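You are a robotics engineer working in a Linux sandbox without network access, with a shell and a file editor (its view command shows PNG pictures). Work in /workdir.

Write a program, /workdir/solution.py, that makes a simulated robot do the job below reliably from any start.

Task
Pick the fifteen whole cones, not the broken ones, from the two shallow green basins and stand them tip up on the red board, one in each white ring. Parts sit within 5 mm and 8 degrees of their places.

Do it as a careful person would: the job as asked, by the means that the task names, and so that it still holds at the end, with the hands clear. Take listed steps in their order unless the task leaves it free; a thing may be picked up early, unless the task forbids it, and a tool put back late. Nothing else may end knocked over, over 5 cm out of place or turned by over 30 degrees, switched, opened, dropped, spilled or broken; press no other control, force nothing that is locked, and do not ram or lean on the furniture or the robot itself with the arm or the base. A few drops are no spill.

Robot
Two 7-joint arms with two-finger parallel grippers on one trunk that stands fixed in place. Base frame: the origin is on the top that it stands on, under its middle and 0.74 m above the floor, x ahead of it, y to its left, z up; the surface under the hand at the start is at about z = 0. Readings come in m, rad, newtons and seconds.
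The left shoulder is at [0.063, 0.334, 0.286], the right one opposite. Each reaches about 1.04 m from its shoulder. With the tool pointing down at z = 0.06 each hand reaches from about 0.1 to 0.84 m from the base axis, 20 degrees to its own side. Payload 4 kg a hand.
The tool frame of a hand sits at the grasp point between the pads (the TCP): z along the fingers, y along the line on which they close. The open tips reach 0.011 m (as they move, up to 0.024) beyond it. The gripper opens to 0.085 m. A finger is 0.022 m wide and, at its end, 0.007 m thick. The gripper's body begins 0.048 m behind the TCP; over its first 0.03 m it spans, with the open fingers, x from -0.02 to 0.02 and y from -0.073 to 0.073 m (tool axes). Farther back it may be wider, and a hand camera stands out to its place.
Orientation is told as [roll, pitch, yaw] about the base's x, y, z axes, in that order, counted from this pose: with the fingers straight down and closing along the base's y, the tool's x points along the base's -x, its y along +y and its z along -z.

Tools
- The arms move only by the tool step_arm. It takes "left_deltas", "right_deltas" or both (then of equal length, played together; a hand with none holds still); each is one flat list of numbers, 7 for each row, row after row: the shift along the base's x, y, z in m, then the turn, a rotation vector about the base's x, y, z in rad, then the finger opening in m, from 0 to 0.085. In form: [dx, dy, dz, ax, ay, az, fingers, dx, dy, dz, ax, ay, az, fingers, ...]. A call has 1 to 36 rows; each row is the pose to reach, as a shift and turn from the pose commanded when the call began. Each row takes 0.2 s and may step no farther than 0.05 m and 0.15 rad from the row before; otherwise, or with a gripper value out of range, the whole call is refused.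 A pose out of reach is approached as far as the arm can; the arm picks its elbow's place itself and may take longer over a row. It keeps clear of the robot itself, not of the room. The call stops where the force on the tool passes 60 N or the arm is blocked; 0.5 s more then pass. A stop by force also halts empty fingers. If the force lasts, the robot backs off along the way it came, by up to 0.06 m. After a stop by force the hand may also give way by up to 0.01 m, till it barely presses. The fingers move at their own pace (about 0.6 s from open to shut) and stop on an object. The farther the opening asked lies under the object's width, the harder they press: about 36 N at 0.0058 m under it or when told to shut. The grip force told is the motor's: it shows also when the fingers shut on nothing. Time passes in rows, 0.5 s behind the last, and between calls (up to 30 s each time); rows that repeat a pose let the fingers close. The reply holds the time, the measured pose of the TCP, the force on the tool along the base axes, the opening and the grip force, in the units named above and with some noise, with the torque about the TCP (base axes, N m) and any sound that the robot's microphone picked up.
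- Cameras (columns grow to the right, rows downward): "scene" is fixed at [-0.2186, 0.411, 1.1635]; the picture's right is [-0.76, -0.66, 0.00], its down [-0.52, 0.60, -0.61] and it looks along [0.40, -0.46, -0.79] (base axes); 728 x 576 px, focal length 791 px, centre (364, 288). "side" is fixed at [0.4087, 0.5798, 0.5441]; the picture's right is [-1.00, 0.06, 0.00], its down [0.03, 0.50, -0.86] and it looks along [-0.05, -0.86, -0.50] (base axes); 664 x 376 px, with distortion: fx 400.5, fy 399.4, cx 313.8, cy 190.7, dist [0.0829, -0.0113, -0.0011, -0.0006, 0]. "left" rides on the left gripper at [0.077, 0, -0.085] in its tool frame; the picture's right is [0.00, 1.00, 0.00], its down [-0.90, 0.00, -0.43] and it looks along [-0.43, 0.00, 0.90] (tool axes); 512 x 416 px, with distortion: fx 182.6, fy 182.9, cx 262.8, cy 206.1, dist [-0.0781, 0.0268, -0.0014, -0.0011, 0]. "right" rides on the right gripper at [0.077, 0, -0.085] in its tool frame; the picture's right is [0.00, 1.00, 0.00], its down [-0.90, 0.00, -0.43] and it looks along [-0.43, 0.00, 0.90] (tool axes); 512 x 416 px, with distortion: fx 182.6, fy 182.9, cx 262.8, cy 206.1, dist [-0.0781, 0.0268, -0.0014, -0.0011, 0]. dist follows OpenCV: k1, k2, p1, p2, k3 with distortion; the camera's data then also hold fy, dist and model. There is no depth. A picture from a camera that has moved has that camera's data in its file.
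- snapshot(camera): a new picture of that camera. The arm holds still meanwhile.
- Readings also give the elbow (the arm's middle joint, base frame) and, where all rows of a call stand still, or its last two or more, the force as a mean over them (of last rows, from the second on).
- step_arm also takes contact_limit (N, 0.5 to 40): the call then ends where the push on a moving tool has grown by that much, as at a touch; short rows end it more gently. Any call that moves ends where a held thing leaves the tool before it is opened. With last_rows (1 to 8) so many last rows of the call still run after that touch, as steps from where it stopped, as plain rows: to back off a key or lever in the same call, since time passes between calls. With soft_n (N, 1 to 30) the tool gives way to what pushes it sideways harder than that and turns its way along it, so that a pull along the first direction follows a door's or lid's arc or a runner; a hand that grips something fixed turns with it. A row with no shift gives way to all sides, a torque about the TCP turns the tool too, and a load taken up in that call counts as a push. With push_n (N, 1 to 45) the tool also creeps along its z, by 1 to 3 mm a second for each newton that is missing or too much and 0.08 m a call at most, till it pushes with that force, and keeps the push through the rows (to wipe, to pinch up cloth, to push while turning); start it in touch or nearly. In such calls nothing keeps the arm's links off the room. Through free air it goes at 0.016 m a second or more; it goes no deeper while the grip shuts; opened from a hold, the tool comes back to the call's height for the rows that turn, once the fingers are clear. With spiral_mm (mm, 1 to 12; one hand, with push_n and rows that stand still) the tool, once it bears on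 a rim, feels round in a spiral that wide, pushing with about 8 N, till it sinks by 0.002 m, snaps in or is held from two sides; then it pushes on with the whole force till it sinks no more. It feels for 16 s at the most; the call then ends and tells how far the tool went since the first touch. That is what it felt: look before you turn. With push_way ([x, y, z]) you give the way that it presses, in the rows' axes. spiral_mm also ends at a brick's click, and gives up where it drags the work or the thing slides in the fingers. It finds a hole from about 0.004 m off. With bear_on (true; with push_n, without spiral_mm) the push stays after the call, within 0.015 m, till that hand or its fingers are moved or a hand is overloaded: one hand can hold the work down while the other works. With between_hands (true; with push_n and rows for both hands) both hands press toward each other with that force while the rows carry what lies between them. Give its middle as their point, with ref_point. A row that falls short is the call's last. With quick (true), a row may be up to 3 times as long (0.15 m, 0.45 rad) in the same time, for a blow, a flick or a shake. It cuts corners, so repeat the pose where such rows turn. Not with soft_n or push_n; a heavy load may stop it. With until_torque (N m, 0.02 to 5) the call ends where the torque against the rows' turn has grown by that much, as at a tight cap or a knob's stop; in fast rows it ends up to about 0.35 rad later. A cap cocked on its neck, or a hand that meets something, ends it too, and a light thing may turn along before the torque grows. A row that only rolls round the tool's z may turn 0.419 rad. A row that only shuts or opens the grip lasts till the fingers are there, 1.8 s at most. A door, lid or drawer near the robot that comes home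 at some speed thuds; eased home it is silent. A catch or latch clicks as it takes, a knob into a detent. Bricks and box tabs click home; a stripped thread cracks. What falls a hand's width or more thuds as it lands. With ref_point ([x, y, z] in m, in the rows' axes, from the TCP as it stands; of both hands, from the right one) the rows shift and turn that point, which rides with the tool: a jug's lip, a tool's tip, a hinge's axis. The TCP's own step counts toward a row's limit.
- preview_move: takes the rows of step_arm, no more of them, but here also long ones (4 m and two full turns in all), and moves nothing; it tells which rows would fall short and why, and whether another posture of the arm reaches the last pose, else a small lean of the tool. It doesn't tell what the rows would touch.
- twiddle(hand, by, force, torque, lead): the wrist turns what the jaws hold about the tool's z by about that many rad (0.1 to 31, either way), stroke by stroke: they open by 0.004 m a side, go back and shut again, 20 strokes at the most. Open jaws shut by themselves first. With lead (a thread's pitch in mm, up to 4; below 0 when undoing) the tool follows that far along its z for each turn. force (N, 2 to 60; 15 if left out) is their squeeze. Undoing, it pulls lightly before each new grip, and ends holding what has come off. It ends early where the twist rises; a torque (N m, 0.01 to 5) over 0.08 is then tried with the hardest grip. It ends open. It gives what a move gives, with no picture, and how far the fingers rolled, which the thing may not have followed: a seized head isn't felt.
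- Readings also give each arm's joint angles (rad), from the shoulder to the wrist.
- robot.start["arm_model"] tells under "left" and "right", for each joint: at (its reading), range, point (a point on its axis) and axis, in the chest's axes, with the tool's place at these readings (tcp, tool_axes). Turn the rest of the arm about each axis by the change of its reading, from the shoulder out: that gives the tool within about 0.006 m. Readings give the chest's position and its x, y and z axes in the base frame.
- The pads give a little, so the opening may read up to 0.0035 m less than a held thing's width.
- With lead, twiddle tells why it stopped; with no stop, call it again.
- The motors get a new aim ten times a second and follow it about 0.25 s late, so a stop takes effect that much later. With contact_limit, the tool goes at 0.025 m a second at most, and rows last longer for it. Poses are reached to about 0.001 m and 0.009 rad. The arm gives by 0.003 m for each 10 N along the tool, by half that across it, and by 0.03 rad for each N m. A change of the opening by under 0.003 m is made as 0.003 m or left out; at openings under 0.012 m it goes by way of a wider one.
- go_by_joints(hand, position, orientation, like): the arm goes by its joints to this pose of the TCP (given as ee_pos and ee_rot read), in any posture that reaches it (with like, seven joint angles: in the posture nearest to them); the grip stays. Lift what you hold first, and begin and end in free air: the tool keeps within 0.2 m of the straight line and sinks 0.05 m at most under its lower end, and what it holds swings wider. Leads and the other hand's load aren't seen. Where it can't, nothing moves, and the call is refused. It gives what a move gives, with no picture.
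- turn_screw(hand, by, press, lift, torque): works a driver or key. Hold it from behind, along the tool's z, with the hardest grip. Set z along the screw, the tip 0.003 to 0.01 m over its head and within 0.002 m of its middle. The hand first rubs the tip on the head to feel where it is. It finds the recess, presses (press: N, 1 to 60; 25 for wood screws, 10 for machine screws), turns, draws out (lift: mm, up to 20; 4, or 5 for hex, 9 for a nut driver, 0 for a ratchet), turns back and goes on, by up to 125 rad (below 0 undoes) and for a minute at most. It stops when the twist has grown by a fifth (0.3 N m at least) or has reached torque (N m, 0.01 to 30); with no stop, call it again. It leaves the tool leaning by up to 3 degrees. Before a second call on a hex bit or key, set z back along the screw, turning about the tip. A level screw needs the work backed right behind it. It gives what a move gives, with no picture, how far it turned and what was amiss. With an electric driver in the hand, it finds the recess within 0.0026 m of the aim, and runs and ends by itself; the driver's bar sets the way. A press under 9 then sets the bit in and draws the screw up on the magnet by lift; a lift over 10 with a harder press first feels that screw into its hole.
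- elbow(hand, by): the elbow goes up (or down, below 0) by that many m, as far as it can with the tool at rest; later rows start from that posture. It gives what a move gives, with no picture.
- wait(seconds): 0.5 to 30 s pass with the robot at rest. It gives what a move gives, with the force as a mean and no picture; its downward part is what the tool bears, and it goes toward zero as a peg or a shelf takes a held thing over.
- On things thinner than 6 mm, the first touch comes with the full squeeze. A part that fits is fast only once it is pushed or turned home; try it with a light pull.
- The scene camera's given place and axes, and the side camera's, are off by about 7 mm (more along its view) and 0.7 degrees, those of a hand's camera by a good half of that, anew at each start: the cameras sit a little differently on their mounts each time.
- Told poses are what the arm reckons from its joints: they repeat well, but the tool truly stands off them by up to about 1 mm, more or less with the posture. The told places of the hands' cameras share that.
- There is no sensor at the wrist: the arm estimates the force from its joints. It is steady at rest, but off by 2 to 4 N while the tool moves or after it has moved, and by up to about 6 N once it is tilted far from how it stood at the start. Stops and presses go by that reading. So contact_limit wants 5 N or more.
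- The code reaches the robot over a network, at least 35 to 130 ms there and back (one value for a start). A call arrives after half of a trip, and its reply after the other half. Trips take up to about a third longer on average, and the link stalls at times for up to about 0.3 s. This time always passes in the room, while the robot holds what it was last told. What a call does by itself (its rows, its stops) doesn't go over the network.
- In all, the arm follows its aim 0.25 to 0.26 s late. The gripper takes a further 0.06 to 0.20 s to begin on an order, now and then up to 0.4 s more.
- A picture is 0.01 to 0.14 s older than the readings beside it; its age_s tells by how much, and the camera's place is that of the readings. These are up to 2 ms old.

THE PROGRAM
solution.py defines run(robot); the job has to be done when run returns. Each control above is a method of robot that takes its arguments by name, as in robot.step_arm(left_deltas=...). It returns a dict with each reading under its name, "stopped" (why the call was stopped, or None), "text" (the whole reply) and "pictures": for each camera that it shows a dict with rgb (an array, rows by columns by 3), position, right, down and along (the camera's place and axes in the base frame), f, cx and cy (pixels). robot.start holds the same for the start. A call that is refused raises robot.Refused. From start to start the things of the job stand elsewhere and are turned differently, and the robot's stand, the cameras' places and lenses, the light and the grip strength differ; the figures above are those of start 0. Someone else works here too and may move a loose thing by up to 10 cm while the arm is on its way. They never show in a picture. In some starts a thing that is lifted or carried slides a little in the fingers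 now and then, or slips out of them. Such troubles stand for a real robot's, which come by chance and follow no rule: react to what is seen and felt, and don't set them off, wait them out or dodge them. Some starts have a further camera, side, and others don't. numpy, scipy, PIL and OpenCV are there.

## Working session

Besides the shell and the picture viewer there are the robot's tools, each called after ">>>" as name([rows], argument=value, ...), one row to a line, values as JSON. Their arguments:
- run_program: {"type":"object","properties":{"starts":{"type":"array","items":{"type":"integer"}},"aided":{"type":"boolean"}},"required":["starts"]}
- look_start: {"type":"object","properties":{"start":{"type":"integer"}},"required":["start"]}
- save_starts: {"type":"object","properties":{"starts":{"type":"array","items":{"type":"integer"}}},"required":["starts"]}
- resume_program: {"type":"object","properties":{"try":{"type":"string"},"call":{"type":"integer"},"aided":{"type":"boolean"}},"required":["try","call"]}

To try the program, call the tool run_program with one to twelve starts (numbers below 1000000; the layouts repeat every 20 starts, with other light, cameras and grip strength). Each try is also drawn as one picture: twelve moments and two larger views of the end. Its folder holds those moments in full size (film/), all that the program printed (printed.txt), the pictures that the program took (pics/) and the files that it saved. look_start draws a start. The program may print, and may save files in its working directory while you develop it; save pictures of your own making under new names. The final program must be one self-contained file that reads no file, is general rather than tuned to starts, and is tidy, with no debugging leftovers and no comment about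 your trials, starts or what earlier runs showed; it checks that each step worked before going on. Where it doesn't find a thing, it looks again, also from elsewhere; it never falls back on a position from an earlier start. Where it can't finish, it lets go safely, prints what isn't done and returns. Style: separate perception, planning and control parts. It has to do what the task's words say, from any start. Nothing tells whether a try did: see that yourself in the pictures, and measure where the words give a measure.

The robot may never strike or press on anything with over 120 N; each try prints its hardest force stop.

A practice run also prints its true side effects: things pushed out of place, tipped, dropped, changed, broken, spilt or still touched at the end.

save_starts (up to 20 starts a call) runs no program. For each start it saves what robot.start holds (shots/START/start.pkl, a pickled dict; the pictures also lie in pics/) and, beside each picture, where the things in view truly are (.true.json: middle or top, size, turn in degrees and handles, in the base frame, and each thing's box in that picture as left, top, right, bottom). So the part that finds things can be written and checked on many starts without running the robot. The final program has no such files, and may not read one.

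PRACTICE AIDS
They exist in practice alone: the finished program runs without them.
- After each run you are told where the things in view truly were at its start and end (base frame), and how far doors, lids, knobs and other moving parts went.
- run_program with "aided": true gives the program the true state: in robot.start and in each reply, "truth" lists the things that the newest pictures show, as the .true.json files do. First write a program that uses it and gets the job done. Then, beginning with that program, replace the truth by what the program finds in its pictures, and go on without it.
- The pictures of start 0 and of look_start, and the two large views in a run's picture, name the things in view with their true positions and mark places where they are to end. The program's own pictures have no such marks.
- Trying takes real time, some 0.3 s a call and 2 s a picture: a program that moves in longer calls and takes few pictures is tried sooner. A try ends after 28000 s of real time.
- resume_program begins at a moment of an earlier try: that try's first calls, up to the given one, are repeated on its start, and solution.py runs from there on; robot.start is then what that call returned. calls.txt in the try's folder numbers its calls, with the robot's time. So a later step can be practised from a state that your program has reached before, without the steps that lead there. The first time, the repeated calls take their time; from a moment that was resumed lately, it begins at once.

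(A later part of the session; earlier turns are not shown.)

```bash
cd /workdir; cat dev/parts/2_kin.py dev/parts/3_plan.py
```

```text
# =============================================================================================
# Planning: the arm, the room it moves in, and the choice of grips and paths
# =============================================================================================

JOINT_MARGIN = np.array([0.15, 0.15, 0.15, 0.04, 0.15, 0.06, 0.15])
LEAST_BEND = 0.3
LINK_RADIUS = 0.055
FLOOR_GAP = 0.002  # between the fingertips and the floor under a lying cone
HOVER = 0.11  # height of the TCP at which the hand and a held cone clear all the job's things


class Arm:
    """Kinematics of one arm. All methods take any number of leading dimensions."""

    def __init__(self, name, start):
        model = start["arm_model"][name]
        chest = np.array(start["chest axes"])
        self.name = name
        self.at = np.array(model["at"])
        self.points = np.array(model["point"] + [model["tcp"]]) @ chest + start["chest position"]
        self.axes = np.array(model["axis"]) @ chest
        self.axes /= norm(self.axes)[:, None]
        self.tool = (np.array(model["tool_axes"]) @ chest).T
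        self.cross = -np.cross(self.axes[:, None], np.eye(3))
        self.low, self.high = np.array(model["range"]).T + [JOINT_MARGIN, -JOINT_MARGIN]
        self.low[[3, 5]] = LEAST_BEND
        points, axes, self.tool_upright = self.frames(np.zeros(7))
        self.signs = np.sign(axes[np.arange(7), [2, 1, 2, 1, 2, 1, 2]])
        self.shoulder = with_height(points[0, :2], points[1, 2])
        self.upper, self.fore, self.hand = np.diff(points[[1, 3, 5, 7], 2])

    def frames(self, q):
        """The joints' points followed by the TCP, the joints' axes, and the tool's axes."""
        change = (q - self.at)[..., None, None]
        spins = np.eye(3) + np.sin(change) * self.cross + (1 - np.cos(change)) * (self.cross @ self.cross)
        whole = np.broadcast_to(np.eye(3), q.shape[:-1] + (3, 3))
        points, axes = [np.broadcast_to(self.points[0], q.shape[:-1] + (3,))], []
        for i in range(7):
            axes.append(whole @ self.axes[i])
            whole = whole @ spins[..., i, :, :]
            points.append(points[-1] + whole @ (self.points[i + 1] - self.points[i]))
        return np.stack(points, axis=-2), np.stack(axes, axis=-2), whole @ self.tool

    def pose(self, q):
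        points, _, tool = self.frames(q)
        return tool_pose(points[..., 7, :], tool)

    def allows(self, q):
        return ((q > self.low) & (q < self.high)).all(axis=-1)

    def strain(self, q):
        """0 while all joints are well inside their ranges, rising toward the ends."""
        room = np.minimum(q - self.low, self.high - q)
        return (np.clip(1 - room / 0.35, 0, None) ** 2).sum(axis=-1)

    def posture(self, pose, swivel):
        """Joint angles for a pose with the elbow swung from its highest place, and if they exist."""
        tool = tool_axes(pose)
        line = pose[..., :3] - self.hand * tool[..., 2] - self.shoulder
        reach = norm(line)[..., None]
        line = line / reach
        ahead = (self.upper ** 2 - self.fore ** 2 + reach ** 2) / (2 * reach)
        aside = np.sqrt(np.clip(self.upper ** 2 - ahead ** 2, 0, None))
        top = UP - line[..., 2:] * line
        top /= norm(top)[..., None] + 1e-9
        swivel = np.asarray(swivel)[..., None]
        upper = ahead * line + aside * (np.cos(swivel) * top + np.sin(swivel) * np.cross(line, top))
        fore = reach * line - upper

        def aim(frame, vector):
            x, y, z = np.moveaxis((vector[..., None, :] @ frame)[..., 0, :], -1, 0)
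            about, bend = np.arctan2(y, x), np.arctan2(np.hypot(x, y), z)
            return about, bend, frame @ turn(2, about) @ turn(1, bend)

        q1, q2, frame = aim(np.eye(3), upper)
        q3, q4, frame = aim(frame, fore)
        back = np.abs(q3) > np.pi / 2
        q1, q2, q3 = wrap(q1 + np.pi * back), np.where(back, -q2, q2), wrap(q3 + np.pi * back)
        q5, q6, frame = aim(frame, tool[..., 2])
        rest = np.swapaxes(frame, -1, -2) @ tool @ self.tool_upright.T
        q7 = np.arctan2(rest[..., 1, 0], rest[..., 0, 0])
        q = np.stack([q1, q2, q3, q4, q5, q6, q7], axis=-1) * self.signs
        return q, self.allows(q) & (aside[..., 0] > 0)

    def balls(self, q):
        """Centres of balls of LINK_RADIUS that cover the arm from the upper arm to the fingers, and the camera."""
        points, _, tool = self.frames(q)
        shoulder, elbow, wrist, tcp = (points[..., i, :] for i in (1, 3, 5, 7))
        links = [(shoulder, elbow, (0.3, 0.5, 0.7, 0.85)), (elbow, wrist, (0, 0.25, 0.5, 0.75)),
                 (wrist, tcp, (0, 0.2, 0.4, 0.65, 0.85))]
        camera = tcp + tool @ [0.055, 0, -0.12]
        return np.stack([a + s * (b - a) for a, b, shares in links for s in shares] + [camera], axis=-2)


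class Room:
    """A height map of all that the hand may not touch, each thing widened by a margin."""
    ORIGIN = np.array([-0.5, -1.2])
    CELL = 0.001

    def __init__(self, world, margin, without=None):
        x, y = (start + np.arange(count) * self.CELL for start, count in zip(self.ORIGIN, (1400, 2200)))
        behind = np.float32(x[:, None] + 2 * margin + 0.002) - np.float32(world.foot(y))
        self.map = np.clip(behind * LEAFLET_SLOPE, 0, LEAFLET_HEIGHT + margin)
        self.map[behind > LEAFLET_DEPTH] = 9
        self.map[:, :self.cells(np.array([0, world.wall + margin]))[1]] = 9
        self.add(np.zeros(2), 0.14, lambda xy: np.select([norm(xy) < 0.07, norm(xy) < 0.095], [9, 0.125]))
        if world.board:
            others = self.map[self.cells(np.array([0.12, 0]))[0]:, self.cells(np.array([0, world.span[1]]))[1]:]
            np.maximum(others, 0.075, out=others)
            self.add(world.board.centre, 0.15, lambda xy: BOARD_TOP * world.board.covers(xy + world.board.centre, margin))
        for basin in world.basins:
            self.add(basin, 0.15, lambda xy: np.interp(norm(xy) + margin, *BASIN_PROFILE) * (norm(xy) < BASIN_RADIUS + margin))
        for cone in world.cones:
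            if cone is not without:
                self.add(cone.spot, 0.06, lambda xy: cone.top(xy + cone.spot, margin))

    def cells(self, xy):
        return np.clip((xy - self.ORIGIN) / self.CELL + 0.5, 0, np.array(self.map.shape) - 1).astype(np.int32)

    def add(self, centre, reach, height):
        low, high = self.cells(centre - reach), self.cells(centre + reach)
        window = self.map[low[0]:high[0], low[1]:high[1]]
        window[:] = np.maximum(window, height(self.ORIGIN + grid(low, high, 1) * self.CELL - centre))

    def gap(self, points):
        """The least height above the map among each set of points."""
        cells = self.cells(points[..., :2])
        return (points[..., 2] - self.map[cells[..., 0], cells[..., 1]]).min(axis=-1)


@lru_cache
def hand_points(opening):
    """Points on the fingers and on the rest of the hand, in the tool's axes."""
    def surface(boxes, step):
        points = []
        for box in boxes:
            lines = [np.linspace(a, b, int(np.ceil((b - a) / step)) + 1) for a, b in box]
            block = np.stack(np.meshgrid(*lines, indexing="ij"), -1).reshape(-1, 3)
            points.append(block[np.isclose(block[..., None], box).any(axis=(1, 2))])
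        return np.vstack(points + [part * [1, -1, 1] for part in points])

    pad, h = (-PAD_HALF, PAD_HALF), opening / 2
    fingers = [(pad, (h, h + FINGER_TIP), (0.017, PAD_END)),
               (pad, (h, h + 0.0135), (-0.014, 0.017)),
               ((-0.015, 0.015), (h, h + 0.034), (-0.035, -0.014))]
    body = [((-0.02, 0.02), (0, h + 0.045), (-0.05, -0.035)),
            ((-0.02, 0.02), (0, 0.069), (-0.085, -0.05)),
            ((-0.02, 0.02), (0, 0.045), (-0.1, -0.085)),
            ((-0.038, 0.038), (0, 0.038), (-0.14, -0.1)),
            ((-0.047, 0.047), (0, 0.047), (-0.2, -0.14)),
            ((-0.055, -0.031), (0, 0.019), (-0.122, -0.084)),
            ((0.035, 0.088), (0, 0.019), (-0.116, -0.0835)),
            ((0.088, 0.098), (0, 0.019), (-0.116, -0.092)),
            ((0.035, 0.08), (0, 0.046), (-0.17, -0.134))]
    return surface(fingers, 0.005), surface(body, 0.014)


def placed(points, poses):
    return poses[..., None, :3] + points @ np.swapaxes(tool_axes(poses), -1, -2)


class Clearance:
    """Judges how well the hand keeps clear of everything but one cone."""

    def __init__(self, world, without=None):
        self.wide, self.easy, self.tight = (Room(world, margin, without) for margin in (0.008, 0.004, 0.0015))

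    def cost(self, poses, opening):
        """0 with ample room, more with little room, and infinite where the hand would touch."""
        fingers, body = hand_points(opening)
        cost = np.full(len(poses), np.inf)
        free = np.flatnonzero(self.wide.gap(placed(body, poses)) > 0.004)
        points = placed(fingers, poses[free])
        lower = np.where(fingers[:, 2] > 0.01, 0.0005, 0.003)[:, None] * UP
        cost[free] = np.select([self.easy.gap(points - lower) > 0, self.tight.gap(points - lower / 2) > 0], [0, 1.5], np.inf)
        return cost

    def grip_costs(self, grips):
        return np.concatenate([self.cost(grip.pose[None], grip.opening) for grip in grips])


@dataclass(eq=False)
class Grip:
    """A way to hold a cone. `upright` tells whether the cone is put down standing."""
    cone: Cone
    pose: np.ndarray
    opening: float
    width: float
    upright: bool
    cost: float

    def pose_for(self, cone):
        """Where the tool is when the cone in this grip has that other place, or places."""
        motion = cone.axes @ self.cone.axes.T
        return tool_pose(cone.base + motion @ (self.pose[:3] - self.cone.base), motion @ tool_axes(self.pose))


def grip_on(cone, axes, along, offset, opening, gap, upright, cost):
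    """The grip that has the point `along` the cone's axis at `offset` (tool x and y), and the tips
    `gap` above the floor. None if the pads wouldn't reach well round the cone."""
    anchor = cone.base + along * cone.axes[:, 0]
    position = anchor - axes[:, :2] @ offset
    lowest = position[2] + axes[2, 2] * PAD_END - np.abs(axes[2, :2]) @ [PAD_HALF, opening / 2 + FINGER_TIP]
    position = position + axes[:, 2] * (cone.floor + gap - lowest) / axes[2, 2]
    if (anchor - position) @ axes[:, 2] > PAD_END - 0.0022:
        return None
    steps = np.arange(0, CONE_LENGTH, 0.0005)
    axis = (cone.base + steps[:, None] * cone.axes[:, 0] - position) @ axes
    thickest = steps[(np.abs(axis[:, 0]) < PAD_HALF) & (axis[:, 2] < PAD_END)][0]
    return Grip(cone, tool_pose(position, axes), opening, 2 * cone_radius(thickest), upright, cost)


def raising_grips(cone):
    """Grips on a lying cone that lean far over its tip and leave its base free to be stood on.
    The slant is the angle between the fingers and the cone's axis."""
    for (slant, cost), opening in product(((41 * DEG, 0), (46 * DEG, 0.3), (37 * DEG, 0.3)), (0.032, 0.026)):
        corner = 0.0015 + 2 * PAD_HALF * np.sin(slant)
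        along = corner + (cone_radius(corner) - FLOOR_GAP) / np.tan(slant)
        axes = turn(2, cone.yaw + np.pi) @ turn(1, slant - np.pi / 2 - TAPER) @ FINGERS_DOWN
        yield grip_on(cone, axes, along, [-PAD_HALF, 0], opening, FLOOR_GAP, True, cost + 80 * (0.032 - opening))


def shifting_grips(cone, along=0.002):
    """Steep grips on the thick end of a lying cone, to lay it down elsewhere."""
    for lean, roll, flip, (opening, aside) in product((0, 15, -15, 28, -28), (0, 6, -6, 11, -11), (0, np.pi),
                                                      ((0.032, 0), (0.026, 0), (0.028, 0.002), (0.028, -0.002))):
        axes = cone.axes @ turn(0, roll * DEG) @ turn(1, lean * DEG - TAPER) @ turn(2, flip) @ FINGERS_DOWN
        offset = np.cos(flip) * np.array([0.004 if lean > 0 else -0.004, aside])
        cost = abs(lean) / 60 + abs(roll) / 12 + 80 * (0.032 - opening) + 200 * abs(aside)
        yield grip_on(cone, axes, along, offset, opening, FLOOR_GAP, False, cost)


def crowded_grips(cone):
    """The same grips farther along a cone whose thick end has too little room round it."""
    for along in (-0.003, 0.009, 0.016):
        yield from shifting_grips(cone, along)


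def steep_grips(cone, lean):
    """Grips from above on a standing cone, from all sides."""
    for heading in np.arange(24) * 15:
        axes = turn(2, heading * DEG) @ turn(1, lean * DEG) @ FINGERS_DOWN
        opening = 0.025 if cone.floor == BOARD_TOP else 0.032
        yield grip_on(cone, axes, 0.012, [0, 0], opening, 0.008 - abs(lean) * 1e-4, True, 0.0)


STEEP_FAMILIES = [partial(steep_grips, lean=lean) for lean in (0, -10, 10, -20, 20, -28, 28)]


@dataclass(eq=False)
class Stroke:
    """A way to roll a lying cone under the shut fingertips, from the pose that touches it to the end pose."""
    cone: Cone
    pose: np.ndarray
    end: np.ndarray
    result: Cone
    cost: float


def rolling_strokes(cone, side):
    """Strokes on the thick end that roll the cone to its left (side 1) or right (-1), the hand leaning that way."""
    heading = cone.yaw + side * np.pi / 2
    ahead = with_height(direction(heading), 0.0)
    for (lean, flip), length, aside in product(((0, 0), (0, np.pi), (12, 0), (24, 0), (33, 0)),
                                               (0.016, 0.012, 0.008, 0.005), (0, 0.004, -0.004)):
        axes = turn(2, heading) @ turn(1, lean * DEG) @ turn(2, flip) @ FINGERS_DOWN
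        face = ahead * np.cos(lean * DEG) - UP * np.sin(lean * DEG)
        touched = cone.base + with_height(direction(cone.yaw), 0.0) * (0.002 + aside) - CONE_RADIUS * axes[:, 2]
        position = touched - PAD_END * axes[:, 2] - (length + 0.003 - PAD_HALF) * face
        poses = tool_pose(position, axes), tool_pose(position + length * (ahead + face), axes)
        yield Stroke(cone, *poses, cone.rolled(side * length), lean / 15 + 200 * (0.016 - length + abs(aside) / 2))


def release_opening(grip):
    return round(grip.width + (0.005 if grip.cone.standing else 0.011), 3)


def hovering(pose):
    return at_height(pose, np.maximum(pose[..., 2], HOVER))


class Planner:
    """Chooses grips, places and routes for one arm. A route is a list of stops, each a pose with its
    joint angles, between which the joints move evenly. It ends hovering over the pose that it is for."""
    SWIVELS = np.array([0, 0.35, -0.35, 0.7, -0.7])
    DETOURS = np.array([(0, lift, 0, fold, 0, -lift - fold, 0) for lift, fold in (
        (0, 0), (-0.08, 0.03), (-0.2, 0.1), (-0.25, 0.4), (0.05, -0.35), (-0.45, 0.3), (-0.55, 0.7), (-0.2, -0.3))])
    BALL_SKIN = LINK_RADIUS * np.array([(0, 0, -1), (1, 0, -0.5), (-1, 0, -0.5), (0, 1, -0.5), (0, -1, -0.5)])
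    UNDER_LOAD = np.array([(x, y, -0.03) for x, y in product((-0.02, 0, 0.02), repeat=2)])

    def __init__(self, arm, q, world, other_balls, failures=()):
        self.arm, self.q, self.world = arm, q, world
        self.other_balls, self.failures = other_balls, failures
        self.room = Room(world, 0.012)

    # --- postures and routes ---

    def arm_blocked(self, q):
        """Whether the arm comes too near the room, the other arm or its own column."""
        balls = self.arm.balls(q)
        to_room = self.room.gap(balls[..., 3:10, None, :] + self.BALL_SKIN).min(axis=-1)
        to_other = norm(balls[..., None, :] - self.other_balls).min(axis=(-1, -2))
        hand = balls[..., 8:, :] - self.arm.shoulder
        at_column = ((norm(hand[..., :2]) < 0.14) & (hand[..., 2] < 0.12)).any(axis=-1)
        return (to_room < 0.01) | (to_other < 2.6 * LINK_RADIUS) | at_column

    def hand_blocked(self, poses):
        """Whether the hand or what it may hold comes too near the room for a move through the air."""
        fingers, body = hand_points(0.035)
        points = placed(np.vstack([fingers[::7], body[::2]]), poses)
        return np.minimum(self.room.gap(points), self.room.gap(poses[..., None, :3] + self.UNDER_LOAD)) < 0.016

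    def postures(self, poses):
        """For each pose, the best joint angles to hover over it and their cost; infinite if there are none."""
        q, fine = self.arm.posture(np.stack([hovering(poses), poses])[:, :, None], self.SWIVELS)
        fine = fine.all(axis=0)
        fine[fine] = ~self.arm_blocked(q[:, fine]).any(axis=0)
        cost = self.arm.strain(q).max(axis=0) + self.SWIVELS ** 2 + 0.25 * np.abs(q[0] - self.q).max(axis=-1)
        cost = np.where(fine, cost, np.inf)
        return q[0, np.arange(len(poses)), cost.argmin(axis=1)], cost.min(axis=1)

    def routes_to(self, pose, q, loaded):
        """The free routes to this posture, direct or by one detour, best first."""
        vias = (self.q + q) / 2 + self.DETOURS
        legs = np.stack([np.linspace(self.q, vias, 16, axis=1), np.linspace(vias, q, 16, axis=1)], axis=1)
        tracks = legs.reshape(len(vias), -1, 7)
        paths = self.arm.pose(tracks)
        hit = self.arm_blocked(tracks) | self.hand_blocked(paths)
        hit[:, :10] &= ~np.logical_and.accumulate(hit[:, :10], axis=1)
        fine = ~hit.any(axis=1) & self.arm.allows(vias)
        fine[0] &= self.runs_straight(paths[0])
        fine[1:] &= self.runs_straight(paths[1:, :16]) & self.runs_straight(paths[1:, 16:])
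        cost = norm(self.DETOURS)
        if loaded:
            standing = np.reshape([cone.spot for cone in self.world.cones if cone.standing], (-1, 2))
            cost = cost + 3 * (norm(paths[..., None, :2] - standing) < 0.04).any(axis=-1).mean(axis=-1)
        return [[(paths[i, 16], vias[i])] * bool(i) + [(hovering(pose), q)] for i in ranked(np.where(fine, cost, np.inf))]

    @staticmethod
    def runs_straight(path):
        """Whether a path keeps as near to a straight line as the robot asks of a move by the joints."""
        line = np.linspace(path[..., 0, :3], path[..., -1, :3], path.shape[-2], axis=-2)
        dip = line[..., 2].min(axis=-1) - path[..., 2].min(axis=-1)
        return (norm(path[..., :3] - line).max(axis=-1) < 0.18) & (dip < 0.04)

    def choices(self, poses, costs, room_cost, loaded=False):
        """The poses that are in reach and have room, best first: (index, routes)."""
        if not len(poses):
            return
        q, awkwardness = self.postures(poses)
        costs = costs + awkwardness
        for failed in self.failures:
            costs += 2 * ((norm(poses[:, :2] - failed[:2]) < 0.01) & (norm(wrap(poses[:, 3:] - failed[3:])) < 0.15))
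        order = ranked(costs)
        for batch in np.split(order, np.arange(200, len(order), 200)) if len(order) else ():
            for index in batch[ranked(costs[batch] + room_cost(batch))][:20]:
                if routes := self.routes_to(poses[index], q[index], loaded):
                    yield index, routes

    def in_air(self, poses, costs):
        for index, routes in self.choices(poses, costs, lambda batch: np.where(self.hand_blocked(poses[batch]), np.inf, 0)):
            yield poses[index], routes

    def looks(self, target, distance, headings):
        """Poses from which the camera sees the target from above and the routes there, best first."""
        tilts = np.array([(0, 0), (0, 15), (0, -15), (15, 0), (-15, 0), (0, 27), (0, -27)]) * DEG
        poses = np.array([(0, 0, 0, heading, *tilt) for heading in headings for tilt in tilts])
        poses[:, :3] = with_height(target, 0.0) - tool_axes(poses) @ [0.065, 0, distance - 0.085]
        return self.in_air(hovering(poses), 7 * norm(poses[:, 4:]))

    def rests(self):
        """Poses in which the hand is high up and out of the way and the routes there, best first."""
        side = np.sign(self.arm.shoulder[1])
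        angles = np.array(list(product(side * np.array([45, 25, 0]) * DEG, np.arange(8) * 45 * DEG)))
        xy = self.arm.shoulder[:2] + 0.26 * direction(angles[:, 0])
        poses = np.column_stack([with_height(xy, 0.4), angles[:, 1], np.zeros((len(xy), 2))])
        return self.in_air(poses, -3 * side * angles[:, 0])

    # --- grips and places ---

    def picks(self, cone, family, to_ring):
        """Grips on the cone with which it can be taken to a place, and the routes to them, best first."""
        grips = [grip for grip in family(cone) if grip]
        poses, clearance = np.array([grip.pose for grip in grips]), Clearance(self.world, cone)
        choices = self.choices(poses, np.array([grip.cost for grip in grips]),
                               lambda batch: clearance.grip_costs([grips[index] for index in batch]))
        for index, routes in islice(choices, 6):
            onward = copy(self)
            onward.q = routes[0][-1][1]
            if next(onward.places(grips[index], to_ring, clearance), None):
                yield grips[index], routes

    def rolls_needed(self, cone, side, clearance):
        """How many short rolls to that side give the hand room to grip the cone; infinite if none do."""
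        for count in range(8):
            rolled = cone.rolled(side * count * 0.008)
            if count > 2 and clearance.wide.gap(rolled.base[None]) < 0:
                break
            grips = [grip for grip in shifting_grips(rolled) if grip]
            poses = np.array([grip.pose for grip in grips])
            costs = self.postures(poses)[1] + clearance.grip_costs(grips)
            if np.isfinite(costs).any():
                return count
        return np.inf

    def strokes(self, cone):
        """Strokes that roll a hemmed-in cone toward where it can be gripped, and the routes to them, best first."""
        clearance = Clearance(self.world, cone)
        needed = {side: self.rolls_needed(cone, side, clearance) for side in (1, -1)}
        side = min(needed, key=needed.get)
        if not 0 < needed[side] < np.inf:
            return
        strokes = list(rolling_strokes(cone, side))
        poses, ends = (np.array([getattr(stroke, name) for stroke in strokes]) for name in ("pose", "end"))

        def room_cost(batch):
            return clearance.cost(raised(poses[batch], -0.001), 0.0) + clearance.cost(ends[batch], 0.0)

        for index, routes in self.choices(poses, np.array([stroke.cost for stroke in strokes]), room_cost):
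            yield strokes[index], routes

    def free_spots(self, held):
        """Spots of the bare table near the board with room round them."""
        world = self.world
        y = world.board.centre[1]
        spots = grid((0.14, y - 0.3), (0.6, y + 0.3), 0.02).reshape(-1, 2)
        free = world.in_job_area(spots) & ~world.board.covers(spots, 0.04) & (spots[:, 0] < world.foot(spots[:, 1]) - 0.055)
        for basin in world.basins:
            free &= norm(spots - basin) > BASIN_RADIUS + 0.04
        for cone in world.cones:
            free &= (norm(spots - cone.middle[:2]) > 0.06) | (cone is held)
        return spots[free]

    def free_rings(self, held):
        rings = self.world.board.rings
        others = [cone.hull()[:, :2] for cone in self.world.cones if cone is not held]
        return rings[norm(rings[:, None] - np.vstack(others + [(9, 9)])).min(axis=1) > CONE_RADIUS + 0.008]

    def places(self, grip, to_ring, clearance):
        """Where to put a held cone down and the routes there, best first."""
        world, source = self.world, grip.cone
        spots = self.free_rings(source) if to_ring else self.free_spots(source)
        if not to_ring:
            preference = 3 * norm(spots - source.spot) + 3 * norm(spots - world.board.centre)
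            preference += 20 * np.clip(np.abs(norm(spots - self.arm.shoulder[:2]) - 0.45) - 0.15, 0, None)
        elif source.floor == BOARD_TOP:
            preference = 150 * norm(spots - source.spot)
        else:
            along, back = world.board.along_rows(spots)
            preference = 10 * along - 150 * back
        yaws = np.arange(24) * 15 * DEG + (world.board.yaw + source.yaw - grip.pose[3]) * to_ring
        spots, yaws, costs = np.repeat(spots, 24, axis=0), np.tile(yaws, len(spots)), np.repeat(preference, 24)
        if not grip.upright:
            spots = spots - 0.02 * direction(yaws)
        targets = Cone(spots, BOARD_TOP if to_ring else 0.0, grip.upright, yaws)
        needs = [(grip.pose_for(targets), release_opening(grip))]
        if not grip.upright:
            following = next(raising_grips(source))
            needs.append((following.pose_for(targets), following.opening))
            costs = costs + self.postures(needs[1][0])[1]

        def room_cost(batch):
            return sum(clearance.cost(poses[batch], opening) for poses, opening in needs)

        for index, routes in self.choices(needs[0][0], costs, room_cost, loaded=True):
            yield replace(targets, spot=spots[index], yaw=yaws[index]), routes

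    def way_back(self, grip):
        """The place that a held cone was taken from and the routes there, if it is still free."""
        poses, clearance = grip.pose[None], Clearance(self.world)
        for _, routes in self.choices(poses, np.zeros(1), lambda batch: clearance.cost(poses[batch], release_opening(grip))):
            yield grip.cone, routes
```

```bash
cd /workdir; cat dev/parts/4_hand.py dev/parts/5_job.py
```

```text
# =============================================================================================
# Control: one hand's moves, grips and pictures
# =============================================================================================

SQUEEZE = 0.0035  # how far the opening asked lies under the cone's width


class Hand:
    """Drives one arm and checks that each move and grip came out as asked."""

    def __init__(self, robot, name):
        self.robot, self.name = robot, name
        self.arm = Arm(name, robot.start)
        self.reading = robot.start
        self.asked = min(self.width, 0.085)
        self.grip = None  # the grip on the cone that is held
        self.mount, self.grey, self.calibrated = None, None, False

    def read(self, key):
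        return np.array(self.reading[f"{self.name}_{key}"])

    @property
    def pose(self):
        axes = Rotation.from_euler("xyz", self.read("ee_rot")).as_matrix() @ TOLD_ZERO
        return tool_pose(self.read("ee_pos"), axes)

    @property
    def q(self):
        return self.read("joint angles")

    @property
    def width(self):
        return float(self.read("grip_width"))

    def look(self):
        picture = self.robot.snapshot(camera=self.name)["pictures"][self.name]
        if self.mount is None:
            self.mount = told_mount(picture, self.pose)
        load = self.grip and (self.grip.cone.hull() - self.grip.pose[:3]) @ tool_axes(self.grip.pose)
        return View(picture, self.pose, self.width, self.mount, self.grey, load)

    def arrived(self, goal):
        if self.reading["stopped"]:
            raise Trouble(f"the {self.name} hand was stopped on its way ({self.reading['stopped']})")
        if norm(self.pose[:3] - goal[:3]) > 0.006:
            raise Trouble(f"the {self.name} hand fell short of its way")

    def follow(self, route):
        """Follows a route by the joints as far as the robot agrees to. Returns the number of stops reached."""
        for reached, (pose, q) in enumerate(route):
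            orientation = Rotation.from_matrix(tool_axes(pose) @ TOLD_ZERO.T).as_euler("xyz")
            try:
                self.reading = self.robot.go_by_joints(hand=self.name, position=pose[:3].tolist(),
                                                       orientation=orientation.tolist(), like=q.tolist())
            except self.robot.Refused:
                return reached
            self.arrived(pose)
        return len(route)

    def step(self, poses, **options):
        """Moves through poses near the present one, and tells whether the robot stopped short."""
        here = self.pose
        turns = Rotation.from_matrix(tool_axes(poses) @ tool_axes(here).T).as_rotvec()
        rows = np.column_stack([poses[:, :3] - here[:3], turns, np.full(len(poses), self.asked)])
        self.reading = self.robot.step_arm(**{f"{self.name}_deltas": rows.ravel().tolist()}, **options)
        return bool(self.reading["stopped"])

    def rise(self, height=HOVER, aside=(0.0, 0.0)):
        """Goes up, and that far aside while it is still low."""
        here = self.pose
        if here[2] < height - 0.005:
            heights = np.r_[here[2] + 0.003, np.arange(here[2] + 0.012, height, 0.025), height]
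            poses = at_height(here, np.minimum(heights, height))
            poses[:, :2] += np.outer(np.minimum((heights - here[2]) / 0.02, 1), aside)
            self.step(poses)
            self.arrived(poses[-1])

    def sink(self, goal, beyond=0.0):
        """Goes straight down to the goal, or a little beyond, until something is touched.
        Returns how far above the goal the tool ended."""
        for limit in (6, 8):
            above = self.pose[2] - goal[2]
            slow = np.arange(min(above - 0.001, 2 * beyond), -beyond - 1e-6, -0.001) if beyond else [0.0]
            heights = np.r_[np.arange(above - 0.001, slow[0], -0.01), slow] if len(slow) else [-beyond]
            touched = self.step(raised(goal, np.array(heights)), contact_limit=limit)
            if not touched or self.pose[2] - goal[2] < 0.004:
                break
        return self.pose[2] - goal[2]

    def roll(self, stroke):
        """Presses lightly on a cone with the shut fingers and draws them over it."""
        self.set_fingers(0.0)
        if self.sink(stroke.pose, beyond=0.003) > 0.005:
            raise Trouble("the hand met something on its way down to the cone")
        start = raised(self.pose, -0.0012)
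        way = np.r_[stroke.end[:3] - stroke.pose[:3], 0, 0, 0]
        self.step(start + np.outer(np.r_[0, np.linspace(0, 1, 9), 1], way), contact_limit=18)
        self.rise()

    def set_fingers(self, opening):
        if opening != self.asked:
            self.asked = opening
            self.step(self.pose[None])

    def holds(self):
        squeeze = self.width - self.asked
        return squeeze > 0.002 or (squeeze > 0.0005 and self.read("finger_force") > 1.5)

    def close_on(self, grip):
        self.set_fingers(grip.width - SQUEEZE)
        if not self.holds() or self.width > grip.width + 0.004:
            width = self.width
            self.set_fingers(grip.opening)
            raise Trouble(f"the fingers closed to {width:.4f} m, not on a cone of {grip.width:.4f} m")
        self.grip = grip

    def keep_hold(self):
        """Follows up on a cone that has slid to a thinner place, and tells whether it is still held."""
        if self.grip and self.holds() and self.width - self.asked < SQUEEZE / 2:
            self.set_fingers(max(self.asked - SQUEEZE, 0.0))
        if not self.holds():
            self.grip = None
        return bool(self.grip)

    def release(self):
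        self.set_fingers(release_opening(self.grip))
        self.grip = None


    def let_go(self):
        """Lowers a cone that is still held until it touches, and leaves it there."""
        if self.keep_hold():
            self.sink(at_height(self.pose, 0.0))
            self.release()
            self.rise()


# =============================================================================================
# The job: look, choose the next cone, move it, and check the result
# =============================================================================================

SEATED = 0.003  # a standing cone this near the middle of a ring is left alone
LOOKING_OPENING = 0.032
MOST_MOVES = 130
MOST_SURVEYS = 40
ALL_ROUND = np.arange(12) * 30 * DEG
SIDEWAYS = np.array([70, 90, 110, -70, -90, -110]) * DEG


class Job:
    def __init__(self, robot):
        self.robot = robot
        self.hand, self.idle = Hand(robot, "left"), Hand(robot, "right")
        self.world = World(wall=min(self.idle.pose[1], self.idle.arm.shoulder[1]) - 0.16)
        self.failures = []    # tool poses at which something went wrong
        self.located = False  # whether the board and the basins are thought to be where they were last seen
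        self.shuffles = 0     # cones that this hand has shifted about the table since it last stood one up
        self.moves = self.surveys = 0

    # --- getting about ---

    def travel(self, plan, *arguments):
        """Goes to the best goal of a planner's method that the robot finds a way to, and returns it or None."""
        hand, idle, shunned = self.hand, self.idle, list(self.failures)
        for _ in range(4):
            planner = Planner(hand.arm, hand.q, self.world, idle.arm.balls(idle.q), shunned)
            offers = ((goal, route) for goal, routes in plan(planner, *arguments) for route in routes[:3])
            reached = None
            for goal, route in islice(offers, 18):
                if reached := hand.follow(route):
                    break
            if reached is None:
                return None
            if reached == len(route):
                return goal
            shunned.append(route[-1][0])
            if not reached:
                hand.rise(hand.pose[2] + 0.05)
        return None

    def rest(self):
        self.hand.rise()
        if self.travel(Planner.rests) is None:
            raise Trouble(f"the {self.hand.name} hand finds no way to its rest")

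    def change_hands(self):
        self.rest()
        self.hand, self.idle, self.shuffles = self.idle, self.hand, 0
        if self.hand.asked > 0.06:
            self.hand.set_fingers(LOOKING_OPENING)
        if self.located and not self.hand.calibrated:
            self.calibrate()

    # --- looking ---

    def view_of(self, target, distance, headings):
        """A picture of the target from above, or None if the hand can't get there."""
        if self.travel(Planner.looks, np.array(target), distance, headings) is None:
            return None
        return self.hand.look()

    def views_of(self, target, headings=ALL_ROUND, baseline=0.0):
        """Two pictures of the target from different places, by whichever hand can take them, or none."""
        for last in (False, True):
            views = [self.view_of(target + shift * direction(baseline), 0.28, headings) for shift in (-0.04, 0.04)]
            if all(views):
                return views
            if not last:
                self.change_hands()
        return []

    def search(self):
        """Looks along the table from high up until the board and both basins have been seen."""
        if self.hand.name != "right":
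            self.change_hands()
        world, board, basins = self.world, None, []
        middle = world.board.centre[1] if world.board else -0.2
        for shift in (0, -0.15, 0.15, -0.3, 0.3, 0.45):
            view = self.view_of((0.32, middle + shift), 0.38, np.array([0, 0.3, -0.3, np.pi]))
            if not view:
                continue
            if not board and (board := find_board(view)):
                self.hand.grey = table_grey(view, board)
            basins += [new for new in find_basins(view) if all(norm(new - old) > BASIN_RADIUS for old in basins)]
            if board and len(basins) >= 2:
                world.board, world.basins = board, sorted(basins, key=lambda basin: norm(basin - board.centre))[:2]
                world.wall = min(world.wall, min(basin[1] for basin in world.basins) - 0.21)
                self.located = True
                return
        raise Trouble("the board and the two basins can't all be seen")

    def lose_track(self, what):
        self.located = False
        raise Trouble(f"{what} isn't where it was")

    def calibrate(self):
        """Finds how the camera sits on the hand, from pictures of the rings taken from several sides."""
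        centre, views = self.world.board.centre, []
        line = centre - self.hand.arm.shoulder[:2]
        for turned, shift, distance in ((90, 0.04, 0.3), (90, -0.03, 0.26), (0, 0, 0.24), (-90, -0.03, 0.26), (-90, 0.04, 0.3)):
            heading = np.arctan2(line[1], line[0]) + turned * DEG
            view = self.view_of(centre + (shift, 0), distance, heading + np.array([0, 0.3, -0.3]))
            if view and self.hand.grey is None:
                self.hand.grey = table_grey(view, self.world.board)
            views += [view] if view else []
        result = fit_mount(views, self.hand.mount)
        if not result:
            self.lose_track("the board")
        self.world.board, self.hand.mount = result
        self.hand.calibrated = True

    def track_board(self, views, leeway):
        board = fit_board(views, self.world.board) if views else None
        if not board or norm(board.centre - self.world.board.centre) > leeway:
            self.lose_track("the board")
        if not all(board_agrees(view, board) for view in views):
            self.lose_track("the board")
        self.world.board = board

    def survey(self):
        """Looks closely at the board and the basins, and finds all cones in and around them."""
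        world = self.world
        if not self.located:
            self.search()
        if not self.hand.calibrated:
            self.calibrate()
        views = self.views_of(world.board.centre, SIDEWAYS)
        self.track_board(views, 0.015)
        world.leaflet = find_leaflet(views, world.board)
        areas = [(world.board.centre, views)]
        for index in np.argsort([norm(basin - self.hand.arm.shoulder[:2]) for basin in world.basins]):
            views = self.views_of(world.basins[index], baseline=self.surveys * 50 * DEG)
            rims = [rim for view in views for rim in find_basins(view) if norm(rim - world.basins[index]) < 0.05]
            if len(rims) < 2 or norm(rims[0] - rims[-1]) > 0.006:
                self.lose_track("a basin")
            world.basins[index] = np.mean(rims, axis=0)
            areas.append((world.basins[index], views))
        world.cones = []
        for centre, views in areas:
            self.add_cones(views, centre)

    def add_cones(self, views, centre):
        """Adds the cones that these pictures show round the centre, leaving far basins to other pictures."""
        world = self.world

        def wanted(xy):
            elsewhere = [norm(xy - basin) < BASIN_RADIUS * (norm(basin - centre) > 0.15) for basin in world.basins]
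            return world.in_job_area(xy) & (norm(xy - centre) < 0.22) & ~np.any(elsewhere, axis=0)

        silhouettes = Silhouettes(views, world)
        silhouettes.cones = list(world.cones)
        world.cones += silhouettes.discover(wanted)

    def find_strays(self):
        """Looks again at cones on the table that seem broken, as a basin may have hidden their tips.
        Then looks over the rest of the table for as long as whole cones are missing."""
        world = self.world
        for cone in [cone for cone in world.cones if not cone.whole and cone.floor == 0]:
            if views := self.views_of(cone.middle[:2]):
                self.update(cone, None)
                self.add_cones(views, cone.middle[:2])
        places = [(x, y) for y in np.linspace(world.span[0] + 0.08, world.span[1] - 0.08, 5) for x in (0.16, world.foot(y) - 0.09)]
        places += [place for basin in world.basins for place in basin + 0.185 * direction(np.arange(8) * 45 * DEG)]
        while places and sum(cone.whole for cone in world.cones) < CONE_COUNT:
            place = np.array(places.pop(norm(places - self.hand.pose[:2]).argmin()))
            self.add_cones(self.views_of(place), place)

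    def recheck(self, cone, doubted=False):
        """Takes a picture and checks that the cone and the things round it are as they were thought to be.
        Returns the cone as this picture shows it."""
        world, view, spot = self.world, self.hand.look(), cone.middle[:2]
        if cone.floor == BOARD_TOP:
            self.track_board([view], 0.004)
        silhouettes = Silhouettes([view], world)
        found = silhouettes.confirm([other for other in world.cones if norm(other.middle[:2] - spot) < 0.11])
        seen = found[cone]
        if not seen or any(new and norm(new.middle - old.middle) > 0.007 and norm(old.middle[:2] - spot) < 0.06
                           for old, new in found.items()):
            raise Trouble("a cone isn't where it should be")
        if doubted:
            seen = silhouettes.identify(seen)
        if silhouettes.discover(lambda xy: world.in_job_area(xy) & (norm(xy - spot) < 0.05)):
            raise Trouble("a cone has turned up where there was none")
        return seen

    # --- moving cones ---

    def update(self, old, new):
        self.world.cones[:] = [cone for cone in self.world.cones if cone is not old] + ([new] if new else [])

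    def pick(self, grip, to_ring):
        """From above the cone: checks it and, unless it turns out broken or seated, grips it and lifts it."""
        hand, cone = self.hand, grip.cone
        hand.set_fingers(grip.opening)
        seen = self.recheck(cone, doubted=not cone.standing)
        if not seen.whole or (to_ring and self.world.ring_miss(seen) < SEATED):
            self.update(cone, seen)
            return
        if cone.standing:
            grip = replace(grip, cone=seen, pose=grip.pose_for(seen))
        self.moves += 1
        if hand.sink(grip.pose) > 0.002:
            raise Trouble("the hand met something on its way down to the cone")
        hand.close_on(grip)
        self.update(cone, None)
        hand.rise(aside=self.world.way_out(seen))

    def put(self, to_ring):
        """Carries the held cone to a free place, or failing that back, and lets go of it there."""
        hand, world, grip = self.hand, self.world, self.hand.grip
        target = hand.keep_hold() and self.travel(Planner.places, grip, to_ring, Clearance(world))
        if hand.keep_hold() and not target:
            self.failures.append(grip.pose)
            target, to_ring = self.travel(Planner.way_back, grip), False
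        if not hand.keep_hold():
            raise Trouble("the cone has slipped out of the fingers")
        if not target:
            raise Trouble("there is no way to a place for the cone")
        if to_ring:
            self.track_board([hand.look()], 0.004)
            target.spot = min(world.board.rings, key=lambda ring: norm(ring - target.spot))
        if hand.sink(grip.pose_for(target), beyond=0.002) > 0.012:
            raise Trouble("the hand met something on its way down with the cone")
        hand.release()
        self.update(None, target)
        hand.rise()
        if target.standing == grip.cone.standing:
            self.update(target, self.recheck(target))

    def unseated(self):
        return [cone for cone in self.world.cones if cone.whole and self.world.ring_miss(cone) > SEATED]

    def seated(self):
        return sum(cone.whole for cone in self.world.cones) - len(self.unseated())

    def fallen(self):
        """The cones that lie on the board or against it. No ring is filled while there are any."""
        return [cone for cone in self.unseated() if not cone.standing and self.world.board.covers(cone.middle[:2], 0.005)]

    def carry(self, cone, family, to_ring=False):
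        """Takes a cone to a better place in one of a family of grips, and tells whether this hand could."""
        if grip := self.travel(Planner.picks, cone, family, to_ring):
            self.shuffles = 0 if grip.upright else self.shuffles + (cone.floor == 0)
            self.failures.append(grip.pose)
            self.pick(grip, to_ring)
            if self.hand.grip:
                self.put(to_ring)
            self.failures.pop()
        return bool(grip)

    def roll_clear(self, cone):
        """Rolls a cone away from what it lies against, and tells whether this hand could."""
        if stroke := self.travel(Planner.strokes, cone):
            self.failures.append(stroke.pose)
            self.hand.set_fingers(LOOKING_OPENING)
            seen = self.recheck(cone, doubted=True)
            if seen.whole:
                self.moves += 1
                self.hand.roll(stroke)
                self.hand.set_fingers(LOOKING_OPENING)
                self.update(cone, cone := stroke.result)
                seen = self.recheck(cone)
            self.update(cone, seen)
            if norm(seen.spot - stroke.cone.spot) > 0.003:
                self.failures.pop()
        return bool(stroke)

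    def options(self):
        """What could be done next, most urgent first: pairs of a cone and an action to try on it."""
        world, fallen = self.world, self.fallen()
        cones = sorted(self.unseated(), key=lambda cone: norm(cone.spot - world.board.centre))
        standing = [cone for cone in cones if cone.standing and not fallen]
        on_table = [cone for cone in cones if not cone.standing and cone.floor == 0]
        in_basin = [cone for cone in cones if not cone.standing and cone.floor == BASIN_FLOOR]
        to_shift = on_table * (self.shuffles < 2) + in_basin

        def crowding(cone):
            return min((norm(cone.spot - lying.base[:2]) for lying in fallen), default=np.inf)

        def carrying(*families, to_ring=False):
            return [partial(self.carry, family=family, to_ring=to_ring) for family in families]

        in_the_way = sorted((cone for cone in world.cones if cone.standing and cone.floor == BOARD_TOP
                             and crowding(cone) < 0.08), key=crowding)
        groups = [(fallen, carrying(shifting_grips, crowded_grips)), (in_the_way, carrying(*STEEP_FAMILIES)),
                  (fallen, [self.roll_clear]), (standing, carrying(*STEEP_FAMILIES, to_ring=True)),
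                  (on_table, carrying(raising_grips)), (to_shift, carrying(shifting_grips)),
                  (to_shift, carrying(crowded_grips)), (on_table + in_basin, [self.roll_clear])]
        options = [(cone, action) for group, actions in groups for cone in group for action in actions]
        return sorted(options, key=lambda option: sum(norm(pose[:2] - option[0].spot) < 0.04 for pose in self.failures) // 2)

    def move_one(self):
        """Brings one cone a step nearer its ring, and tells whether this hand could."""
        return any(action(cone) for cone, action in self.options())

    def put_down_held(self):
        if self.idle.grip:
            self.change_hands()
        if self.hand.keep_hold():
            self.moves += 1
            self.put(self.hand.grip.cone.standing and not self.fallen())

    def move_all(self):
        """Moves cones for as long as either hand can."""
        while self.unseated() and self.seated() < CONE_COUNT and self.moves < MOST_MOVES:
            if not self.move_one():
                self.change_hands()
                if not self.move_one():
                    return

    def work(self):
        """Surveys and moves by turns, and tells whether a survey has shown the job done.
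        Gives up when three surveys in a row have led to no move."""
        in_vain = 0
        for self.surveys in range(MOST_SURVEYS):
            before = self.moves
            try:
                self.hand.keep_hold()
                self.hand.rise()
                self.survey()
                if self.hand.grip or self.idle.grip:
                    self.put_down_held()
                self.find_strays()
                self.move_all()
            except Trouble as trouble:
                print(f"Looking again: {trouble}.")
                continue
            in_vain = 0 if self.moves > before else in_vain + 1
            if in_vain and self.seated() >= CONE_COUNT:
                return True
            if in_vain == 3:
                break
        return False

    def finish(self, done):
        """Lets go of what is still held, clears the hand away and tells how the job stands."""
        for step in (self.put_down_held, self.hand.let_go, self.idle.let_go, self.rest):
            try:
                step()
            except Trouble as trouble:
                print(f"Finishing: {trouble}.")
        if done:
            print(f"Done: all {CONE_COUNT} whole cones stand in their rings.")
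        else:
            seated = self.seated() if self.world.board else 0
            print(f"Not done: {CONE_COUNT - seated} of the {CONE_COUNT} rings lacked a well-seated cone when last seen, "
                  "and the board has not passed its final check.")


def run(robot):
    job = Job(robot)
    job.finish(done=job.work())
```

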